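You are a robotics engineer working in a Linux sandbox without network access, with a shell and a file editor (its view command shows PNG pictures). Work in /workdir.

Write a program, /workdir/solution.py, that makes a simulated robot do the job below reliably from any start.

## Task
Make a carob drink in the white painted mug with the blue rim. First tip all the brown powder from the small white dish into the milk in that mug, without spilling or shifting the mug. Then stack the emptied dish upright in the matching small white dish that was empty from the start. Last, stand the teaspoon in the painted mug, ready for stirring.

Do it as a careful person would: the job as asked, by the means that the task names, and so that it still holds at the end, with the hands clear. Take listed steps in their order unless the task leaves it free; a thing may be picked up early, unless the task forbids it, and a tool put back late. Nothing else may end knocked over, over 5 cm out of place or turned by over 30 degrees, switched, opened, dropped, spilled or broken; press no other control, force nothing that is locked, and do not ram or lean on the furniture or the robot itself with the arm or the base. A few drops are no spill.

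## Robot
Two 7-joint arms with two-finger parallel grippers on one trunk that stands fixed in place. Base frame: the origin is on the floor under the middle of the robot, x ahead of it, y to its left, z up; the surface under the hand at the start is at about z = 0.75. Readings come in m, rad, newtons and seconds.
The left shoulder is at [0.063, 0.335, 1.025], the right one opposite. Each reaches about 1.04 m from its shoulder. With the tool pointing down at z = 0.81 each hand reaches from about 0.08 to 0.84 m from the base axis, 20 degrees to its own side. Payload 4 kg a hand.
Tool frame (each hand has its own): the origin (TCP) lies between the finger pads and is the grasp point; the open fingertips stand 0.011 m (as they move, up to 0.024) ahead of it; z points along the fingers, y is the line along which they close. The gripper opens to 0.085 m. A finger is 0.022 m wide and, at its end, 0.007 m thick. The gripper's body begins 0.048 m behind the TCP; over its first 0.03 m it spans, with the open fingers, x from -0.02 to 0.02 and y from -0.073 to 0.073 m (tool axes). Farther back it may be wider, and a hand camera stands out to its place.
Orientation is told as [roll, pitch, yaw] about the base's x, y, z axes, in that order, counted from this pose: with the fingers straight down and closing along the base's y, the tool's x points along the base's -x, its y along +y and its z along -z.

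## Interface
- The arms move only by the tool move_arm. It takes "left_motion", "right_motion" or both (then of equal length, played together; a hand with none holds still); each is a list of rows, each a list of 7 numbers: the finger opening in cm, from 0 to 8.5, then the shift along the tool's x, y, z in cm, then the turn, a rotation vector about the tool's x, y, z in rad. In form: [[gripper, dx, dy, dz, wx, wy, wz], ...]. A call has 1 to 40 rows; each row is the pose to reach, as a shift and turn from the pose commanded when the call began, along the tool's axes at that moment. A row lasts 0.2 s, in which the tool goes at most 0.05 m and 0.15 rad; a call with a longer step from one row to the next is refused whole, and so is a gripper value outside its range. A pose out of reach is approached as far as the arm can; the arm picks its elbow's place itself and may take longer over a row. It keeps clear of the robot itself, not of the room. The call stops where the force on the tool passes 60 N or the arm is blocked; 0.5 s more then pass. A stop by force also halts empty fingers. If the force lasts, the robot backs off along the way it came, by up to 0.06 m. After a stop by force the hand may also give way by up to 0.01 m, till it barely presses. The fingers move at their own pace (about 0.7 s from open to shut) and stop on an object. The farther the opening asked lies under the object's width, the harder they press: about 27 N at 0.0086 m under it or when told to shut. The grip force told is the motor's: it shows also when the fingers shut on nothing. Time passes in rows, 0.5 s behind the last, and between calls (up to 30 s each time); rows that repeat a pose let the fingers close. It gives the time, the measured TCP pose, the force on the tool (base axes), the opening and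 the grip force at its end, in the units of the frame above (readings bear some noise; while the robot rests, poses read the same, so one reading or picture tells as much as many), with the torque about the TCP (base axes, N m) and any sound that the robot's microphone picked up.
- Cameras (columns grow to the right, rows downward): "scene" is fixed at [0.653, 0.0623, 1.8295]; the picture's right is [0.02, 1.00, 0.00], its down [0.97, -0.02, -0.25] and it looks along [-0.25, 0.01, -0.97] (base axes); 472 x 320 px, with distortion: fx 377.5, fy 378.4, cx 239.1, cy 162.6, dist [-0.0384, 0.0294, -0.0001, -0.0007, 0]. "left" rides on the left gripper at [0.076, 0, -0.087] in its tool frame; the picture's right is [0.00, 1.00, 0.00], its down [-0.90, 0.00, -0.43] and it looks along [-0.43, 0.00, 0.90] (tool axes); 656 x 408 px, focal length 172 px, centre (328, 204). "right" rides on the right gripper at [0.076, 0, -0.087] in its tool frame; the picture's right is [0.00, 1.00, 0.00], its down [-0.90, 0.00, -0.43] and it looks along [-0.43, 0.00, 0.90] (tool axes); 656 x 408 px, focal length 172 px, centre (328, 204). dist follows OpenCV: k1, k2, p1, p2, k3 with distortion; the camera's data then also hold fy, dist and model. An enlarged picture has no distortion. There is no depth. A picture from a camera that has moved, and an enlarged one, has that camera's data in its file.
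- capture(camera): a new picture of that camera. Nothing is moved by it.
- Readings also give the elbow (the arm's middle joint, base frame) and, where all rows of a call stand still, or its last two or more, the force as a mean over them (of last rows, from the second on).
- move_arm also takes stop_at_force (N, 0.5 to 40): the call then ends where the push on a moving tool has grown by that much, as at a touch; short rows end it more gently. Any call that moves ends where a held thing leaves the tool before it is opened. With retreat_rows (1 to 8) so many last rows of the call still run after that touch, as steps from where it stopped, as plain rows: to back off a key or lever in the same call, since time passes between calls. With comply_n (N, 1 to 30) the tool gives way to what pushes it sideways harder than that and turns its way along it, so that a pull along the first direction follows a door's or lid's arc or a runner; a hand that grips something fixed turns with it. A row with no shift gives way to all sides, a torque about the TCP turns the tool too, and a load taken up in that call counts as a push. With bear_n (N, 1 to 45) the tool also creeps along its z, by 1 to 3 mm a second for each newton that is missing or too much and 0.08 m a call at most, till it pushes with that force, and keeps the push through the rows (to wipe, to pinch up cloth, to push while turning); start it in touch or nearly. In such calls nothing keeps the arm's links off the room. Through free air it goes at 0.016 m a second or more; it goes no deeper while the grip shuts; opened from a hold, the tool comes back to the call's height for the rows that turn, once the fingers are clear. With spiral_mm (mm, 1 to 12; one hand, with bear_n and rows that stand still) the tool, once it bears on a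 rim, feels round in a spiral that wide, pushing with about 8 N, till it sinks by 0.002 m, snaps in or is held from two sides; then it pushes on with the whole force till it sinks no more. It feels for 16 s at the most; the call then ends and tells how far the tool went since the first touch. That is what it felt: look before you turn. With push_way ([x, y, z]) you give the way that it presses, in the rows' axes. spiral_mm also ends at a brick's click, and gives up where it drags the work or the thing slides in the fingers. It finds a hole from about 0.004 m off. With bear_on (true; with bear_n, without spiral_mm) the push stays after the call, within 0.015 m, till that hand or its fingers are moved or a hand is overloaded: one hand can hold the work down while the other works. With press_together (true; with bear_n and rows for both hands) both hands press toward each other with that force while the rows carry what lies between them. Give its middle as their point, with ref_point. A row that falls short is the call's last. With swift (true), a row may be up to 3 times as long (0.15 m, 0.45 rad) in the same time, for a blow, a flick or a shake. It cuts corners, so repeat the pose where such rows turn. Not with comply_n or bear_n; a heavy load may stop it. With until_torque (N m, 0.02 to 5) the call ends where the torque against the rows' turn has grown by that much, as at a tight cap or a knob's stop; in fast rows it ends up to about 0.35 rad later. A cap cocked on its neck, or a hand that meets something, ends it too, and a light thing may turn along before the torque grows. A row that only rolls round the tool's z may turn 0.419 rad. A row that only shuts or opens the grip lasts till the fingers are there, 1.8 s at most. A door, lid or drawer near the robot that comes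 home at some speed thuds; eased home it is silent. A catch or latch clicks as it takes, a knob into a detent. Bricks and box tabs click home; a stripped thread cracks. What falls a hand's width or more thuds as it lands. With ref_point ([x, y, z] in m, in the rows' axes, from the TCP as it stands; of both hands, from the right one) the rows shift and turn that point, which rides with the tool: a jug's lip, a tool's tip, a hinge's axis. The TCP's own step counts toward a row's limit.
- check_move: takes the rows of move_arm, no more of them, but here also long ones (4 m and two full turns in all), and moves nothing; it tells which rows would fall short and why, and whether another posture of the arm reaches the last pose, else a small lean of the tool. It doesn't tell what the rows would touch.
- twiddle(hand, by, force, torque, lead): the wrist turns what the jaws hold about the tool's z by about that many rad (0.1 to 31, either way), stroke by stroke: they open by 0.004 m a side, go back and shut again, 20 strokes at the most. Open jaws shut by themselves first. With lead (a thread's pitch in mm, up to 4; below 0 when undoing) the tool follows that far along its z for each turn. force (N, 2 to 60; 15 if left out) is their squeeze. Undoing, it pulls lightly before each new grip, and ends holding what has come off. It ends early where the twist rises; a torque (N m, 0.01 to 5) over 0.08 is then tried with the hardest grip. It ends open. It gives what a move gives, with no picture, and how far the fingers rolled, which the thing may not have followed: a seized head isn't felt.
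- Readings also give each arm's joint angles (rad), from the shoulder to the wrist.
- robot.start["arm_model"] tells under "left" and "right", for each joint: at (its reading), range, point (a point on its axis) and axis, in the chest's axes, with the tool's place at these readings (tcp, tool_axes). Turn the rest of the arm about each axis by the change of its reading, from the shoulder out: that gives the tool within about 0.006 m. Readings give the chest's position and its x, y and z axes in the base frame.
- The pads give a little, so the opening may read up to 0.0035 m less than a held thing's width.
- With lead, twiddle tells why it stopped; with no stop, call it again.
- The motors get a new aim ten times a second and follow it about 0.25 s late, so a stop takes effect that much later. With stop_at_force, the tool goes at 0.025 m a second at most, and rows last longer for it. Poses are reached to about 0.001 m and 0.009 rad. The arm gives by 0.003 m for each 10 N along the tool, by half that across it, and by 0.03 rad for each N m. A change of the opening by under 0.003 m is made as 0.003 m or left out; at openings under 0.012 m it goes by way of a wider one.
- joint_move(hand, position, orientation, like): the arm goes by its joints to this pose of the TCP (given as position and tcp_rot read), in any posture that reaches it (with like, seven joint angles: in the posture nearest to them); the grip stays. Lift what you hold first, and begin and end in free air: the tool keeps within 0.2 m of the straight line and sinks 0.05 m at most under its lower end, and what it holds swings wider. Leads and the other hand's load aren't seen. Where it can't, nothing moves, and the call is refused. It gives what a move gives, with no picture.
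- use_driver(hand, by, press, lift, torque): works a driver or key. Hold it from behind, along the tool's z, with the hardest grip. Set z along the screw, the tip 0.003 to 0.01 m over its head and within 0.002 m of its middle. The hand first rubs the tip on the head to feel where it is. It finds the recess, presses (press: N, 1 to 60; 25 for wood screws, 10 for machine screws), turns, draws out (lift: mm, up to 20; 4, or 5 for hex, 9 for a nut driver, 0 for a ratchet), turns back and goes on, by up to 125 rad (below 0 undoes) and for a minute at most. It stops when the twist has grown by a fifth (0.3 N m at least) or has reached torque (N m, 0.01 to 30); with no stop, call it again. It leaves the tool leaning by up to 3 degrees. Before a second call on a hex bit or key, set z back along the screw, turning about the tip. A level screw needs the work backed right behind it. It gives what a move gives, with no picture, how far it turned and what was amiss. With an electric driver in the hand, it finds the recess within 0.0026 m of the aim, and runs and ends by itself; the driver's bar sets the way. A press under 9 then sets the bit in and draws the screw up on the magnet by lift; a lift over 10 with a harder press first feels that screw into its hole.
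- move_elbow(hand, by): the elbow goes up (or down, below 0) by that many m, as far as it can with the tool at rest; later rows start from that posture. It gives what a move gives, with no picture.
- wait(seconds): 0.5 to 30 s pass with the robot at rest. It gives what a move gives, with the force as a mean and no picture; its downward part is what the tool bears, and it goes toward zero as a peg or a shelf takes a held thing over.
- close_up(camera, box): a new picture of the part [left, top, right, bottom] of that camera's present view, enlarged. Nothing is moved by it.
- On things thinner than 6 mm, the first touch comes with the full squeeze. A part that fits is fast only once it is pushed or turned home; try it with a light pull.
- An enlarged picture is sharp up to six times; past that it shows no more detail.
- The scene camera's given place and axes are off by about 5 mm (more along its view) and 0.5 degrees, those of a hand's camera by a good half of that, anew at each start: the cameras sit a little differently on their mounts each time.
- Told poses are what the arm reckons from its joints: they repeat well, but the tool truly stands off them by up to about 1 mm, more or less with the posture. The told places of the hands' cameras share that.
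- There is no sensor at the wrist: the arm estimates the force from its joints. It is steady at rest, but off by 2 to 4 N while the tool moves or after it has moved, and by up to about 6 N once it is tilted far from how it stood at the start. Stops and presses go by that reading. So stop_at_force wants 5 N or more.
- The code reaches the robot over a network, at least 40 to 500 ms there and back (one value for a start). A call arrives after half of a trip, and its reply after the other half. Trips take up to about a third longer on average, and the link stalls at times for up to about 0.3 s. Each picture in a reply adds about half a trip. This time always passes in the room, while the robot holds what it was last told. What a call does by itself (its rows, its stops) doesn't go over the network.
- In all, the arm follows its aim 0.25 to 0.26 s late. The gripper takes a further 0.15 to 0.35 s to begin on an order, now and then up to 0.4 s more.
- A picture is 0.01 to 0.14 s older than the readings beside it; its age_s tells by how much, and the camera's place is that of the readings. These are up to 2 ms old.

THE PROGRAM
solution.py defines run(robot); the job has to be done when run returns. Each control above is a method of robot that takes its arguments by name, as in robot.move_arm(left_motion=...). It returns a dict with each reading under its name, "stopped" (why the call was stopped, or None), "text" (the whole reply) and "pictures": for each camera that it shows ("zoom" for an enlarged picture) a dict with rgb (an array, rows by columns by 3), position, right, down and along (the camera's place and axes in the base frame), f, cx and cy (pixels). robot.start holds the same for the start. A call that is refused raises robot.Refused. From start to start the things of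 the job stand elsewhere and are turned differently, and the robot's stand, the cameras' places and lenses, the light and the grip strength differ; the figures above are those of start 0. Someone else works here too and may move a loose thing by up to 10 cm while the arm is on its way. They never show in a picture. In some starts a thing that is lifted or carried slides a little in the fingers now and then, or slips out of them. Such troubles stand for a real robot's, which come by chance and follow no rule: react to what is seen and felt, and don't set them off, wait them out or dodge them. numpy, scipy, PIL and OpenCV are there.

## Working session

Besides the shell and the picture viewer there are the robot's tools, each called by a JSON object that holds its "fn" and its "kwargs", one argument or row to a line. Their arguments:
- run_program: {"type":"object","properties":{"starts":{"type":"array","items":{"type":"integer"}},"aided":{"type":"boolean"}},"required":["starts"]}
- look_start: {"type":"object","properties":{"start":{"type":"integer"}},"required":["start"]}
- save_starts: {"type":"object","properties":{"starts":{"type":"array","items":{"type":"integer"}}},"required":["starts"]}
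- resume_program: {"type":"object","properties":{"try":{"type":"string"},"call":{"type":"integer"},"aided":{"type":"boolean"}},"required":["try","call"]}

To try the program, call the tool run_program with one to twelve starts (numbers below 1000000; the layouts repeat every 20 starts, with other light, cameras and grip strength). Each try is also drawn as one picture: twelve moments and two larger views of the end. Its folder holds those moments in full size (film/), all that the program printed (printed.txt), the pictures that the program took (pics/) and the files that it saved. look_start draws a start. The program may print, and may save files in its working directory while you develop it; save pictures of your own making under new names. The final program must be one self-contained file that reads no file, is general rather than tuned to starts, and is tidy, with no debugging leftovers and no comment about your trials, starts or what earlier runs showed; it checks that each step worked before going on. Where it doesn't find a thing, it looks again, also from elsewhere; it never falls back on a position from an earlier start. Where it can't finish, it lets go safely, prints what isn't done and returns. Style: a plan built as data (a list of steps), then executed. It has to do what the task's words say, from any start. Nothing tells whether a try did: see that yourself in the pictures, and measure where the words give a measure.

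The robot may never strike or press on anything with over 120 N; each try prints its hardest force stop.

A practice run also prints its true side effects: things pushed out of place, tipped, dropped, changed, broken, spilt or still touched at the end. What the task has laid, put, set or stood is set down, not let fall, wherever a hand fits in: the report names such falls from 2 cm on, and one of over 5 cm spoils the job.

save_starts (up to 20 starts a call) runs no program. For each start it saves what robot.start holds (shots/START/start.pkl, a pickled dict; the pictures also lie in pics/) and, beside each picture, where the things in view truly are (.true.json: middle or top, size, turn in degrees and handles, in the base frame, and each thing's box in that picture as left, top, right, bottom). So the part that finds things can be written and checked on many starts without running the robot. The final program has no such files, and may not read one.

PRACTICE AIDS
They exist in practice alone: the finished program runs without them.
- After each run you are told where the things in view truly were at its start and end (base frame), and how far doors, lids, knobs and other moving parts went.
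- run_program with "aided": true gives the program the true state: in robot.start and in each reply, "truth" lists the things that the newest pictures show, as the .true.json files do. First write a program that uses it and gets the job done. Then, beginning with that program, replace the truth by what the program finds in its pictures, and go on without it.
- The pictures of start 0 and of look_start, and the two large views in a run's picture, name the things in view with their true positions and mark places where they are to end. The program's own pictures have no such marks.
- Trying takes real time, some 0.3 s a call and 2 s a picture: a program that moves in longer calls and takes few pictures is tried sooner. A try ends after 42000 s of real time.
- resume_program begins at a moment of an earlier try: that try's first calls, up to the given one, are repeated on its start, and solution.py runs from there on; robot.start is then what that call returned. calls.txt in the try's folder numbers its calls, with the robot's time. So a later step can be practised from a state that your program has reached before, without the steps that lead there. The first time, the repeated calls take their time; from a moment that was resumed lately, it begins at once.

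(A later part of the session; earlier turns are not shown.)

{"fn": "run_program", "kwargs": {
  "starts": [1,3,5,8,12,13,15,17,18,10],
  "aided": true
}}

```text
start 1: the program ran to its end; ended at 265 s after 146 calls; force stops 0; side effects: none; picture: runs/014_start1/film.png
truly, at the start (base frame, m): small dish middle [0.621, 0.168, 0.763], turned 136.0 degrees; painted mug middle [0.578, 0.0, 0.801], turned -28.0 degrees; small dish middle [0.777, 0.199, 0.763], turned 44.0 degrees; teaspoon middle [0.595, -0.201, 0.757], turned 100.0 degrees; lid middle [0.683, 0.325, 0.849], turned -75.0 degrees
truly, at the end (base frame, m): small dish middle [0.776, 0.199, 0.784], turned 94.0 degrees; painted mug middle [0.578, 0.0, 0.801], turned -28.0 degrees; small dish middle [0.777, 0.199, 0.763], turned 44.0 degrees; teaspoon middle [0.623, -0.12, 0.757], turned 74.0 degrees; coaster middle [0.543, -0.335, 0.753], turned -78.0 degrees; kitchen scale tare button middle [0.52, 0.49, 0.769], slid to -0.0 (shut 0.0, open 0.002); napkin middle [0.761, -0.527, 0.752], its own corners [[0.689, -0.441, 0.751], [0.686, -0.453, 0.752], [0.694, -0.45, 0.753], [0.696, -0.45, 0.755]], 27% lying open; spice jar middle [0.928, 0.065, 0.8], turned -80.0 degrees; lid middle [0.928, 0.065, 0.844], turned -80.0 degrees; lid middle [0.683, 0.325, 0.849], turned -75.0 degrees; kitchen scale middle [0.603, 0.55, 0.759], turned -87.0 degrees; cereal bowl middle [1.055, -0.16, 0.784], turned -90.0 degrees; carob jar middle [0.683, 0.325, 0.801], turned -75.0 degrees
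truly, parts that move: kitchen scale tare button slides from 0 (shut) to 2 (open) mm: -0 at the start, -0 to -0 on the way, -0 at the end; syrup bottle flip lid turns from 0 (shut) to 150 (open) degrees: -0 at the start, -0 to -0 on the way, -0 at the end
tip the powder into the mug: powder clings to the dish
pick up the teaspoon: the teaspoon slipped out of the fingers
pick up the teaspoon: the teaspoon is no longer where it was
pick up the teaspoon: the teaspoon slipped out of the fingers
pick up the teaspoon: the fingers missed the teaspoon
pick up the teaspoon: the fingers missed the teaspoon
Not done: pick up the teaspoon; stand the teaspoon in the mug; clear the hands from the mug

start 3: the program ran to its end; ended at 156 s after 78 calls; force stops 0; side effects: none; picture: runs/014_start3/film.png
truly, at the start (base frame, m): small dish middle [0.742, 0.132, 0.763], turned -61.0 degrees; painted mug middle [0.476, -0.185, 0.801], turned 22.0 degrees; small dish middle [0.514, 0.324, 0.763], turned -38.0 degrees; teaspoon middle [0.668, -0.275, 0.757], turned 17.0 degrees
truly, at the end (base frame, m): small dish middle [0.515, 0.323, 0.783], turned -36.0 degrees; painted mug middle [0.476, -0.185, 0.801], turned 22.0 degrees; small dish middle [0.515, 0.323, 0.763], turned -37.0 degrees; teaspoon middle [0.459, -0.179, 0.818], turned -89.0 degrees; kitchen scale tare button middle [0.612, 0.441, 0.769], slid to -0.0 (shut 0.0, open 0.002); coaster middle [0.635, -0.385, 0.753], turned -78.0 degrees
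truly, parts that move: kitchen scale tare button slides from 0 (shut) to 2 (open) mm: -0 at the start, -0 to -0 on the way, -0 at the end

start 5: the program ran to its end; ended at 168 s after 78 calls; force stops 0; side effects: none; picture: runs/014_start5/film.png
truly, at the start (base frame, m): small dish middle [0.401, 0.132, 0.763], turned 128.0 degrees; painted mug middle [0.429, -0.006, 0.801], turned 31.0 degrees; small dish middle [0.851, 0.169, 0.763], turned 36.0 degrees; teaspoon middle [0.558, -0.191, 0.757], turned 8.0 degrees
truly, at the end (base frame, m): small dish middle [0.851, 0.17, 0.785], turned 24.0 degrees; painted mug middle [0.429, -0.006, 0.801], turned 31.0 degrees; small dish middle [0.852, 0.169, 0.763], turned 36.0 degrees; teaspoon middle [0.406, -0.005, 0.818], turned -58.0 degrees; coaster middle [0.634, -0.335, 0.753], turned -78.0 degrees
truly, parts that move: kitchen scale tare button slides from 0 (shut) to 2 (open) mm: -0 at the start, -0 to -0 on the way, -0 at the end; syrup bottle flip lid turns from 0 (shut) to 150 (open) degrees: -0 at the start, -0 to -0 on the way, -0 at the end

start 8: the program ran to its end; ended at 147 s after 82 calls; force stops 0; side effects: none; picture: runs/014_start8/film.png
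truly, at the start (base frame, m): small dish middle [0.436, 0.194, 0.763], turned -113.0 degrees; painted mug middle [0.496, -0.105, 0.801], turned -108.0 degrees; small dish middle [0.529, 0.339, 0.763], turned 85.0 degrees; teaspoon middle [0.756, -0.135, 0.757], turned -42.0 degrees
truly, at the end (base frame, m): small dish middle [0.529, 0.339, 0.785], turned -85.0 degrees; painted mug middle [0.496, -0.105, 0.801], turned -108.0 degrees; small dish middle [0.528, 0.341, 0.763], turned 85.0 degrees; teaspoon middle [0.514, -0.081, 0.819], turned -150.0 degrees
truly, parts that move: kitchen scale tare button slides from 0 (shut) to 2 (open) mm: -0 at the start, -0 to -0 on the way, -0 at the end

start 12: the program ran to its end; ended at 188 s after 123 calls; force stops 0; side effects: none; picture: runs/014_start12/film.png
truly, at the start (base frame, m): small dish middle [0.663, -0.001, 0.763], turned 107.0 degrees; painted mug middle [0.515, -0.174, 0.801], turned -158.0 degrees; small dish middle [0.597, 0.308, 0.763], turned 93.0 degrees; teaspoon middle [0.693, -0.299, 0.757], turned -180.0 degrees
truly, at the end (base frame, m): small dish middle [0.598, 0.31, 0.784], turned 94.0 degrees; painted mug middle [0.515, -0.174, 0.801], turned -158.0 degrees; small dish middle [0.597, 0.308, 0.763], turned 93.0 degrees; teaspoon middle [0.775, -0.296, 0.758], turned -172.0 degrees; kitchen scale tare button middle [0.567, 0.44, 0.769], slid to -0.0 (shut 0.0, open 0.002); kitchen scale middle [0.65, 0.5, 0.759], turned -87.0 degrees; mug middle [0.881, 0.584, 0.797], turned 60.0 degrees; lid middle [0.73, 0.275, 0.849], turned -75.0 degrees; carob jar middle [0.73, 0.275, 0.801], turned -75.0 degrees; coaster middle [0.59, -0.385, 0.753], turned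 -78.0 degrees; lid middle [0.945, 0.43, 0.859], turned -82.0 degrees; almonds jar middle [0.945, 0.43, 0.806], turned -82.0 degrees
truly, parts that move: kitchen scale tare button slides from 0 (shut) to 2 (open) mm: -0 at the start, -0 to -0 on the way, -0 at the end
pick up the teaspoon: the teaspoon is no longer where it was
pick up the teaspoon: the fingers missed the teaspoon
pick up the teaspoon: the fingers missed the teaspoon
pick up the teaspoon: the teaspoon slipped out of the fingers
pick up the teaspoon: the teaspoon is no longer where it was
Not done: pick up the teaspoon; stand the teaspoon in the mug; clear the hands from the mug

start 13: the program ran to its end; ended at 153 s after 88 calls; force stops 0; side effects: none; picture: runs/014_start13/film.png
truly, at the start (base frame, m): small dish middle [0.687, 0.103, 0.763], turned 51.0 degrees; painted mug middle [0.528, 0.117, 0.801], turned 66.0 degrees; small dish middle [0.816, 0.172, 0.763], turned -93.0 degrees; teaspoon middle [0.614, -0.25, 0.757], turned 106.0 degrees
truly, at the end (base frame, m): small dish middle [0.815, 0.171, 0.785], turned 57.0 degrees; painted mug middle [0.528, 0.117, 0.801], turned 66.0 degrees; small dish middle [0.815, 0.172, 0.763], turned -93.0 degrees; teaspoon middle [0.534, 0.094, 0.819], turned 149.0 degrees
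truly, parts that move: syrup bottle flip lid turns from 0 (shut) to 150 (open) degrees: -0 at the start, -0 to -0 on the way, -0 at the end
pick up the teaspoon: the teaspoon is no longer where it was

start 15: the program ran to its end; ended at 114 s after 75 calls; force stops 0; side effects: none; picture: runs/014_start15/film.png
truly, at the start (base frame, m): small dish middle [0.676, 0.425, 0.763], turned 0.0 degrees; painted mug middle [0.486, -0.01, 0.801], turned 174.0 degrees; small dish middle [0.935, 0.261, 0.763], turned 57.0 degrees; teaspoon middle [0.685, -0.111, 0.757], turned 37.0 degrees
truly, at the end (base frame, m): small dish middle [0.936, 0.261, 0.784], turned 96.0 degrees; painted mug middle [0.486, -0.01, 0.801], turned 174.0 degrees; small dish middle [0.935, 0.261, 0.763], turned 56.0 degrees; teaspoon middle [0.59, 0.012, 0.758], turned 61.0 degrees
truly, parts that move: kitchen scale tare button slides from 0 (shut) to 2 (open) mm: -0 at the start, -0 to -0 on the way, -0 at the end; syrup bottle flip lid turns from 0 (shut) to 150 (open) degrees: -0 at the start, -0 to -0 on the way, -0 at the end
stand the teaspoon in the mug: the teaspoon slipped out of the fingers
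stand the teaspoon in the mug: no clear way is within reach
stand the teaspoon in the mug: no clear way is within reach
stand the teaspoon in the mug: no clear way is within reach
stand the teaspoon in the mug: no clear way is within reach
Not done: stand the teaspoon in the mug; clear the hands from the mug

start 17: the program ran to its end; ended at 172 s after 112 calls; force stops 0; side effects: spilled 8 ml or g; mug was pushed out of place; something was spilt; picture: runs/014_start17/film.png
truly, at the start (base frame, m): small dish middle [0.683, 0.243, 0.763], turned 73.0 degrees; painted mug middle [0.564, 0.144, 0.801], turned -98.0 degrees; small dish middle [0.697, 0.119, 0.763], turned -108.0 degrees; teaspoon middle [0.718, -0.276, 0.757], turned -145.0 degrees
truly, at the end (base frame, m): small dish middle [0.698, 0.119, 0.785], turned 151.0 degrees; painted mug middle [0.507, 0.175, 0.801], turned -102.0 degrees; small dish middle [0.697, 0.119, 0.763], turned -108.0 degrees; teaspoon middle [0.52, 0.189, 0.813], turned 150.0 degrees; lid middle [0.807, 0.225, 0.849], turned -75.0 degrees; kitchen scale tare button middle [0.644, 0.39, 0.769], slid to -0.0 (shut 0.0, open 0.002); carob jar middle [0.807, 0.225, 0.801], turned -75.0 degrees; kitchen scale middle [0.727, 0.45, 0.759], turned -87.0 degrees; lid middle [0.972, 0.24, 0.951], turned -78.0 degrees
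truly, parts that move: kitchen scale tare button slides from 0 (shut) to 2 (open) mm: -0 at the start, -0 to -0 on the way, -0 at the end; syrup bottle flip lid turns from 0 (shut) to 150 (open) degrees: -0 at the start, -0 to -0 on the way, -0 at the end
pick up the teaspoon: the teaspoon slipped out of the fingers
pick up the teaspoon: no clear way is within reach
pick up the teaspoon: the teaspoon is no longer where it was
stand the teaspoon in the mug: the painted mug is no longer where it was
clear the hands from the mug: no clear way is within reach
clear the hands from the mug: no clear way is within reach
clear the hands from the mug: no clear way is within reach
clear the hands from the mug: no clear way is within reach
clear the hands from the mug: no clear way is within reach
Not done: clear the hands from the mug

start 18: the program ran to its end; ended at 189 s after 126 calls; force stops 0; side effects: almond carton tipped; almond carton was pushed out of place; picture: runs/014_start18/film.png
truly, at the start (base frame, m): small dish middle [0.597, 0.036, 0.763], turned -167.0 degrees; painted mug middle [0.676, 0.181, 0.801], turned 105.0 degrees; small dish middle [0.811, 0.202, 0.763], turned 56.0 degrees; teaspoon middle [0.601, -0.159, 0.757], turned -164.0 degrees; coaster middle [0.557, -0.335, 0.753], turned -78.0 degrees; lid middle [0.697, 0.325, 0.849], turned -75.0 degrees
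truly, at the end (base frame, m): small dish middle [0.81, 0.202, 0.785], turned -156.0 degrees; painted mug middle [0.675, 0.181, 0.801], turned 105.0 degrees; small dish middle [0.811, 0.202, 0.763], turned 55.0 degrees; teaspoon middle [0.736, 0.174, 0.854], turned -167.0 degrees; kitchen scale tare button middle [0.534, 0.49, 0.769], slid to -0.0 (shut 0.0, open 0.002); kitchen scale middle [0.617, 0.55, 0.759], turned -87.0 degrees; lid middle [0.697, 0.321, 0.849], turned -84.0 degrees; carob jar middle [0.697, 0.321, 0.801], turned -84.0 degrees; mug middle [0.847, 0.634, 0.797], turned 60.0 degrees; lid middle [0.912, 0.48, 0.859], turned -82.0 degrees; almonds jar middle [0.912, 0.48, 0.806], turned -82.0 degrees; coaster middle [0.557, -0.335, 0.753], turned -78.0 degrees
truly, parts that move: kitchen scale tare button slides from 0 (shut) to 2 (open) mm: -0 at the start, -0 to -0 on the way, -0 at the end; syrup bottle flip lid turns from 0 (shut) to 150 (open) degrees: -0 at the start, -0 to -0 on the way, -0 at the end
stand the teaspoon in the mug: the painted mug is no longer where it was
stand the teaspoon in the mug: the teaspoon slipped out of the fingers
stand the teaspoon in the mug: the left hand stopped 0.013 m and 0.02 rad short
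stand the teaspoon in the mug: the left hand stopped 0.013 m and 0.01 rad short
stand the teaspoon in the mug: no clear way is within reach
Not done: stand the teaspoon in the mug; clear the hands from the mug

start 10: the program ran to its end; ended at 95 s after 54 calls; force stops 0; side effects: none; picture: runs/014_start10/film.png
truly, at the start (base frame, m): small dish middle [0.58, -0.037, 0.763], turned 40.0 degrees; painted mug middle [0.748, -0.102, 0.801], turned 169.0 degrees; small dish middle [0.742, 0.165, 0.763], turned 26.0 degrees; teaspoon middle [0.795, -0.218, 0.757], turned 161.0 degrees
truly, at the end (base frame, m): small dish middle [0.742, 0.166, 0.785], turned 17.0 degrees; painted mug middle [0.748, -0.102, 0.801], turned 169.0 degrees; small dish middle [0.742, 0.165, 0.763], turned 27.0 degrees; teaspoon middle [0.795, -0.218, 0.757], turned 161.0 degrees
truly, parts that move: kitchen scale tare button slides from 0 (shut) to 2 (open) mm: -0 at the start, -0 to -0 on the way, -0 at the end; syrup bottle flip lid turns from 0 (shut) to 150 (open) degrees: -0 at the start, -0 to -0 on the way, -0 at the end
pick up the teaspoon: no clear way is within reach
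pick up the teaspoon: no clear way is within reach
pick up the teaspoon: no clear way is within reach
pick up the teaspoon: no clear way is within reach
pick up the teaspoon: no clear way is within reach
Not done: pick up the teaspoon; stand the teaspoon in the mug; clear the hands from the mug
```

```bash
cd /workdir
for s in 1 12; do echo == $s; awk '/ROUTE teaspoon/{f=1} f' runs/014_start$s/log.txt | cut -c1-210 | sed 's/stopped in row//; s/the force on the tool changed by as much as was asked; the commanded pose now l/TOUCH/'; done
```

```text
== 1
 160.4 #77 ROUTE teaspoon right hold4 cost 2.2 [0] [150  75] 1s q [ 0.2   0.82  0.6   1.32 -0.76  1.36  2.26]
 160.4 #78 see teaspoon by right: ok 0.78/1.00 d=1.8 err [-0.7  0.8  0. ] tilt 0.0/0
 162.7 #80 see teaspoon by right: ok 0.74/1.00 d=4.7 err [3.8 2.2 0. ] tilt 0.0/0
 167.7 #82 EXTRA  10 (right hand): the force on the tool changed by as much as was asked; the commanded pose now  [0.6067, -0.257, 0.7763] F [-0.5, -1.6, 2.5] w 0.0221
 171.7 #86 hold 0.84/0.89 w=0.0091 d=[-0.2 -4.1  1. ] r=[-0.  -0.3 -3.1] err [-0.5  1.6 -0.7] tilt 1.5/2
 174.0 #87 EXTRA  5 (right hand): the held thing left the tool; the commanded pose is now the measured one [0.6061, -0.2573, 0.9] F [-1.5, -1.5, 1.5] w 0.0
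 174.0 PRINT pick up the teaspoon: the teaspoon slipped out of the fingers
 177.6 #89 ROUTE None right hold0 cost 0.5 [0] 0s q [-0.02 -0.22  0.85  2.15 -0.76  1.1   1.74]
 177.6 #93 see teaspoon by right: ok 0.68/1.00 d=3.0 err [1.1 0.4 0. ] tilt 0.0/5
 187.6 #95 ROUTE teaspoon right hold4 cost 2.2 [0] [150  75] 1s q [ 0.24  0.72  0.62  1.54 -0.83  1.16  2.  ]
 187.6 #96 see teaspoon by right: ok 0.80/1.00 d=1.9 err [-0.1  1.9  0. ] tilt 0.0/5
 190.2 #98 see teaspoon by right: NO 0.11/0.96 d=10.4 err [  -3.3 -102.     0. ] tilt 0.0/5
 190.2 PRINT pick up the teaspoon: the teaspoon is no longer where it was
 196.7 #101 ROUTE None right hold0 cost 0.4 [0] 0s q [ 0.02 -0.24  0.88  2.15 -0.74  1.08  1.72]
 196.7 #105 see teaspoon by right: ok 0.73/1.00 d=0.6 err [-1.4  0.7  0. ] tilt 0.0/5
 206.7 #107 ROUTE teaspoon right hold4 cost 4.0 [0] [150  75] 1s q [ 0.41  0.74  0.6   1.49 -0.84  1.12  1.85]
 206.7 #108 see teaspoon by right: ok 0.77/1.00 d=1.0 err [-0.5  1.   0. ] tilt 0.0/5
 209.1 #110 see teaspoon by right: ok 0.75/1.00 d=1.9 err [1.4 1.1 0. ] tilt 0.0/5
 213.5 #112 EXTRA  7 (right hand): TOUCH [0.6149, -0.1625, 0.7764] F [-0.6, -1.2, 4.3] w 0.0221
 217.4 #116 hold 0.73/0.88 w=0.0091 d=[-0.8 -2.   1.9] r=[ 0.7  1.  -0.7] err [-0.1  1.3 -1.2] tilt 1.3/5
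 219.7 #117 EXTRA  4 (right hand): the held thing left the tool; the commanded pose is now the measured one [0.614, -0.162, 0.8829] F [-0.2, -0.5, 1.2] w 0.0
 219.7 PRINT pick up the teaspoon: the teaspoon slipped out of the fingers
 224.5 #120 ROUTE None right hold0 cost 0.4 [0] 0s q [ 0.09 -0.25  0.93  2.15 -0.73  1.07  1.71]
 224.5 #124 see teaspoon by right: NO 0.57/1.00 d=1.9 err [ 1. -2.  0.] tilt 0.0/13
 224.5 #125 see teaspoon by scene: ok 0.73/1.00 d=4.8 err [-2.2 -0.8  0. ] tilt 0.0/13
 235.6 #127 ROUTE teaspoon right hold4 cost 2.2 [0] [150  75] 1s q [ 0.42  0.7   0.63  1.57 -0.85  1.09  1.85]
 235.6 #128 see teaspoon by right: ok 0.74/1.00 d=0.5 err [-1.7 -0.7  0. ] tilt 0.0/13
 238.7 #130 see teaspoon by right: ok 0.73/1.00 d=4.6 err [ 2.9 -0.6  0. ] tilt 0.0/13
 243.7 #132 EXTRA  10 (right hand): the force on the tool changed by as much as was asked; the commanded pose now  [0.6091, -0.1767, 0.7764] F [-1.0, -0.8, 2.0] w 0.0221
 248.0 PRINT pick up the teaspoon: the fingers missed the teaspoon
 253.0 #138 ROUTE teaspoon right hold4 cost 1.9 [0] [150  75] 1s q [ 0.4   0.72  0.61  1.52 -0.84  1.12  1.86]
 253.0 #139 see teaspoon by right: ok 0.63/1.00 d=8.2 err [-4.   1.9  0. ] tilt 0.0/18
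 255.3 #141 see teaspoon by right: ok 0.75/1.00 d=2.7 err [-1.8  3.4  0. ] tilt 0.0/18
 260.4 #143 EXTRA  11 (right hand): the force on the tool changed by as much as was asked; the commanded pose now  [0.614, -0.1746, 0.7765] F [-0.7, -0.6, 1.9] w 0.0221
 265.1 PRINT pick up the teaspoon: the fingers missed the teaspoon
 265.1 PRINT Not done: pick up the teaspoon; stand the teaspoon in the mug; clear the hands from the mug
== 12
 105.7 #56 ROUTE teaspoon right hold2 cost 14.4 [-10] [135  75] 0s q [ 0.17  1.11  0.51  0.57 -0.44  1.42  3.07]
 105.7 #57 see teaspoon by right: ok 0.75/1.00 d=5.8 err [0.6 0.8 0. ] tilt 0.0/0
 107.5 #59 see teaspoon by right: NO 0.24/1.00 d=13.5 err [-57.   24.9   0. ] tilt 0.0/5
 107.5 PRINT pick up the teaspoon: the teaspoon is no longer where it was
 115.4 #62 ROUTE None right hold0 cost 3.4 [0] 0s q [-0.46 -0.15  0.51  2.14 -0.84  1.19  1.84]
 115.4 #66 see teaspoon by right: NO 0.60/1.00 d=3.2 err [-5.1  3.6  0. ] tilt 0.0/0
 115.4 #67 see teaspoon by left: ok 0.82/1.00 d=4.6 err [-1.3  5.   0. ] tilt 0.0/0
 125.5 #69 ROUTE teaspoon right hold1 cost 21.7 [-10] [150  75] 0s q [ 0.06  1.21  0.27  0.34 -0.2   1.3   2.97]
 125.5 #70 see teaspoon by right: ok 0.77/0.80 d=5.6 err [ 1.  -0.1  0. ] tilt 0.0/0
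 127.4 #72 see teaspoon by right: ok 0.68/0.91 d=1.6 err [ 1.7 -1.6  0. ] tilt 0.0/0
 131.9 #74 EXTRA  11 (right hand): the force on the tool changed by as much as was asked; the commanded pose now  [0.8344, -0.3298, 0.7763] F [-0.8, -0.9, 0.3] w 0.0219
 135.4 PRINT pick up the teaspoon: the fingers missed the teaspoon
 139.1 #80 ROUTE teaspoon right hold1 cost 21.6 [-10] [150  75] 0s q [ 0.02  1.22  0.1   0.31 -0.05  1.3   2.99]
 139.1 #81 see teaspoon by right: ok 0.78/0.75 d=3.6 err [ 0.1 -0.1  0. ] tilt 0.0/5
 141.2 #83 see teaspoon by right: ok 0.65/0.91 d=3.0 err [ 2.8 -1.3  0. ] tilt 0.0/5
 145.3 #85 EXTRA  9 (right hand): TOUCH [0.8367, -0.3286, 0.7765] F [-0.6, -1.4, 0.9] w 0.0219
 148.6 PRINT pick up the teaspoon: the fingers missed the teaspoon
 152.4 #91 ROUTE teaspoon right hold1 cost 21.3 [-5] [150  75] 0s q [ 0.02  1.26  0.08  0.22 -0.04  1.36  3.05]
 152.4 #92 see teaspoon by right: ok 0.69/0.76 d=12.9 err [ 0.8 -1.5  0. ] tilt 0.0/5
 154.3 #94 see teaspoon by right: ok 0.65/0.88 d=1.9 err [-1.1 -1.4  0. ] tilt 0.0/5
 158.7 #96 EXTRA  10 (right hand): the force on the tool changed by as much as was asked; the commanded pose now  [0.8355, -0.3156, 0.7766] F [-0.8, -0.9, -0.1] w 0.0219
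 162.2 #100 hold 0.60/0.85 w=0.0089 d=[ 2.3 -1.4  5.9] r=[2.1 7.6 0.4] err [  3.7 -10.7   8.5] tilt 7.5/162
 163.8 #101 EXTRA  1 (right hand): the held thing left the tool; the commanded pose is now the measured one [0.8362, -0.3157, 0.7978] F [0.3, -1.1, -2.2] w 0.0
 163.8 PRINT pick up the teaspoon: the teaspoon slipped out of the fingers
 171.1 #104 ROUTE None right hold0 cost 3.5 [0] 0s q [-0.82 -0.12  0.2   2.14 -0.88  1.25  1.89]
 171.1 #108 see teaspoon by right: NO 0.48/1.00 d=0.9 err [  37.3 -202.5   -1. ] tilt 0.0/176
 171.1 #109 see teaspoon by scene: NO 0.55/1.00 d=4.5 err [  29.7 -195.1   -1. ] tilt 0.0/176
 171.1 #110 see teaspoon by right: NO 0.65/1.00 d=3.1 err [ -42.2 -265.7   -1. ] tilt 0.0/176
 171.1 #111 see teaspoon by scene: NO 0.56/1.00 d=3.8 err [ -48.7 -255.2   -1. ] tilt 0.0/176
 171.1 #112 see teaspoon by right: NO 0.46/1.00 d=3.5 err [  15.6 -350.7   -1. ] tilt 0.0/176
 171.1 #113 see teaspoon by scene: NO 0.56/1.00 d=1.1 err [  15.1 -344.8   -1. ] tilt 0.0/176
 171.1 #114 see teaspoon by right: NO 0.40/1.00 d=2.0 err [-383.3  312.8   -1. ] tilt 0.0/176
 171.1 #115 see teaspoon by scene: NO 0.30/1.00 d=5.3 err [-401.8  306.3   -1. ] tilt 0.0/176
 171.1 #116 see teaspoon by left: NO 0.34/1.00 d=1.7 err [-384.9  359.5   -1. ] tilt 0.0/176
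 171.1 #117 see teaspoon by scene: NO 0.32/1.00 d=4.2 err [-393.   362.8   -1. ] tilt 0.0/176
 171.1 #118 see teaspoon by left: NO 0.59/1.00 d=3.4 err [-160.8  708.8   -1. ] tilt 0.0/176
 171.1 #119 see teaspoon by scene: NO 0.38/0.82 d=1.0 err [-172.   707.8   -1. ] tilt 0.0/176
 171.1 #120 see teaspoon by left: ok 0.64/0.79 d=2.8 err [-241.8  783.8   -1. ] tilt 0.0/176
 187.9 #122 ROUTE teaspoon left hold3 cost 2.7 [0] [180  75] 1s q [-0.16  0.78  0.67  1.38 -0.56  1.24  2.52]
 187.9 #123 see teaspoon by left: NO 0.53/1.00 d=7.6 err [-235.7  779.4   -1. ] tilt 0.0/176
 187.9 PRINT pick up the teaspoon: the teaspoon is no longer where it was
 187.9 PRINT Not done: pick up the teaspoon; stand the teaspoon in the mug; clear the hands from the mug
```

```bash
cd /workdir; for s in 17; do echo == $s; cat runs/014_start$s/log.txt | cut -c1-170 | sed 's/stopped in row//; s/the force on the tool changed by as much as was asked; the commanded pose now l/TOUCH/' | sed -n '3,32p'; done
```

```text
== 17
  11.6 #10 see painted mug by right: ok 0.96/1.00 d=0.6 err [-1.3 -4.7  0. ] tilt 0.0/0
  11.6 #11 see empty dish by left: ok 0.75/1.00 d=1.0 err [-1.3 -2.3  0. ] tilt 0.0/0
  11.6 #12 see powder dish by left: ok 0.85/1.00 d=1.9 err [-1.5 -2.1  0. ] tilt 0.0/0
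  11.6 #13 see teaspoon by right: NO 0.58/1.00 d=3.0 err [ 0.1 -2.5  0. ] tilt 0.0/0
  11.6 #14 see teaspoon by scene: ok 0.70/1.00 d=0.4 err [-8.5  7.1  0. ] tilt 0.0/0
  36.3 #16 ROUTE powder dish right hold0 cost 43.5 [30] [315  55 132] [105] 11s q [ 0.91  0.94 -0.14  1.02  0.67  0.83 -0.77]
  36.3 #17 see powder dish by right: ok 0.91/1.00 d=0.3 err [0.2 0.2 0. ] tilt 0.0/0
  38.9 #19 see powder dish by right: ok 0.87/0.72 d=0.4 err [0.2 0.3 0. ] tilt 0.0/0
  42.4 #23 hold 0.85/0.63 w=0.0059 d=[ 3.3 -0.   0.3] r=[-0.9 -0.4 -0.9] err [-0.3 -0.1 -0.3] tilt 1.3/1
  44.4 #25 hold 0.78/0.64 w=0.0059 d=[-0.  -0.5 -0.7] r=[ 0.3 -1.5  0.2] err [ 0.   0.1 -0.4] tilt 1.8/1
  47.0 #27 ROUTE powder dish right hold0 cost 8.1 [315  55 132] [105] 0s q [ 1.08  0.96 -0.05  0.93  0.66  1.12 -1.14]
  47.0 #28 hold 0.79/0.62 w=0.0059 d=[-0.4 -0.7  0.5] r=[ 1.   2.3 -0.2] err [-0.3  1.2  0.3] tilt 2.5/2
  50.3 #30 see painted mug by right: ok 0.96/0.67 d=5.1 err [0.7 0.  0. ] tilt 0.0/0
  50.3 #31 hold 0.97/0.56 w=0.0059 d=[-0.1  2.3  3.6] r=[1.  0.8 0.6] err [-1.1 -0.8 -4.8] tilt 40.7/39
  52.9 #33 see painted mug by right: ok 0.94/0.73 d=0.5 err [0.2 0.3 0. ] tilt 0.0/0
  61.3 #36 powder_left 2.8mm2
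  67.6 #40 powder_left 2.0mm2
  73.7 #44 powder_left 0.0mm2
  85.7 #48 ROUTE powder dish right hold0 cost 1.3 [105] 0s q [ 0.05  1.28 -1.14  0.51  0.55  1.34  1.42]
  85.7 #49 hold 0.71/0.63 w=0.0059 d=[-0.4 -0.9 -0.3] r=[ 0.5 -1.3 -0.1] err [-0.2 -1.1  0. ] tilt 1.5/2
  85.7 #50 see empty dish by right: ok 0.86/1.00 d=1.5 err [ 0.3 -1.5  0. ] tilt 0.0/0
  87.8 #52 hold 0.71/0.64 w=0.0059 d=[-1.4 -1.   2.7] r=[0.8 0.8 0.9] err [-0.5  0.6 -3.2] tilt 1.4/2
  87.8 #53 see empty dish by right: ok 0.82/0.71 d=1.0 err [ 0.5 -0.9  0. ] tilt 0.0/0
  94.0 #55 EXTRA  20 (right hand): the force on the tool changed by as much as was asked; the commanded pose now  [0.6606, 0.101, 0.805] F [0.3, 0.0, 6.6] w
  96.7 #58 see powder dish by right: ok 0.84/0.75 d=1.9 err [ 0.4 -1.  -1.8] tilt 0.8/2
 102.5 #61 ROUTE None right hold0 cost 0.7 [0] 0s q [-2.22  0.8  -2.07  2.09  0.2   0.8   0.67]
 110.2 #63 ROUTE teaspoon right hold2 cost 6.9 [0] [240  75] 1s q [ 0.12  1.18 -0.05  0.37  0.    1.5  -2.67]
 110.2 #64 see teaspoon by right: ok 0.72/0.93 d=11.4 err [ 0.5 -0.   0. ] tilt 0.0/0
 111.8 #66 see teaspoon by right: ok 0.78/0.94 d=1.1 err [ 1.1 -0.9  0. ] tilt 0.0/0
 115.6 #68 EXTRA  9 (right hand): TOUCH [0.7679, -0.2436, 0.7758] F [0.4, -0.3, 4.
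```

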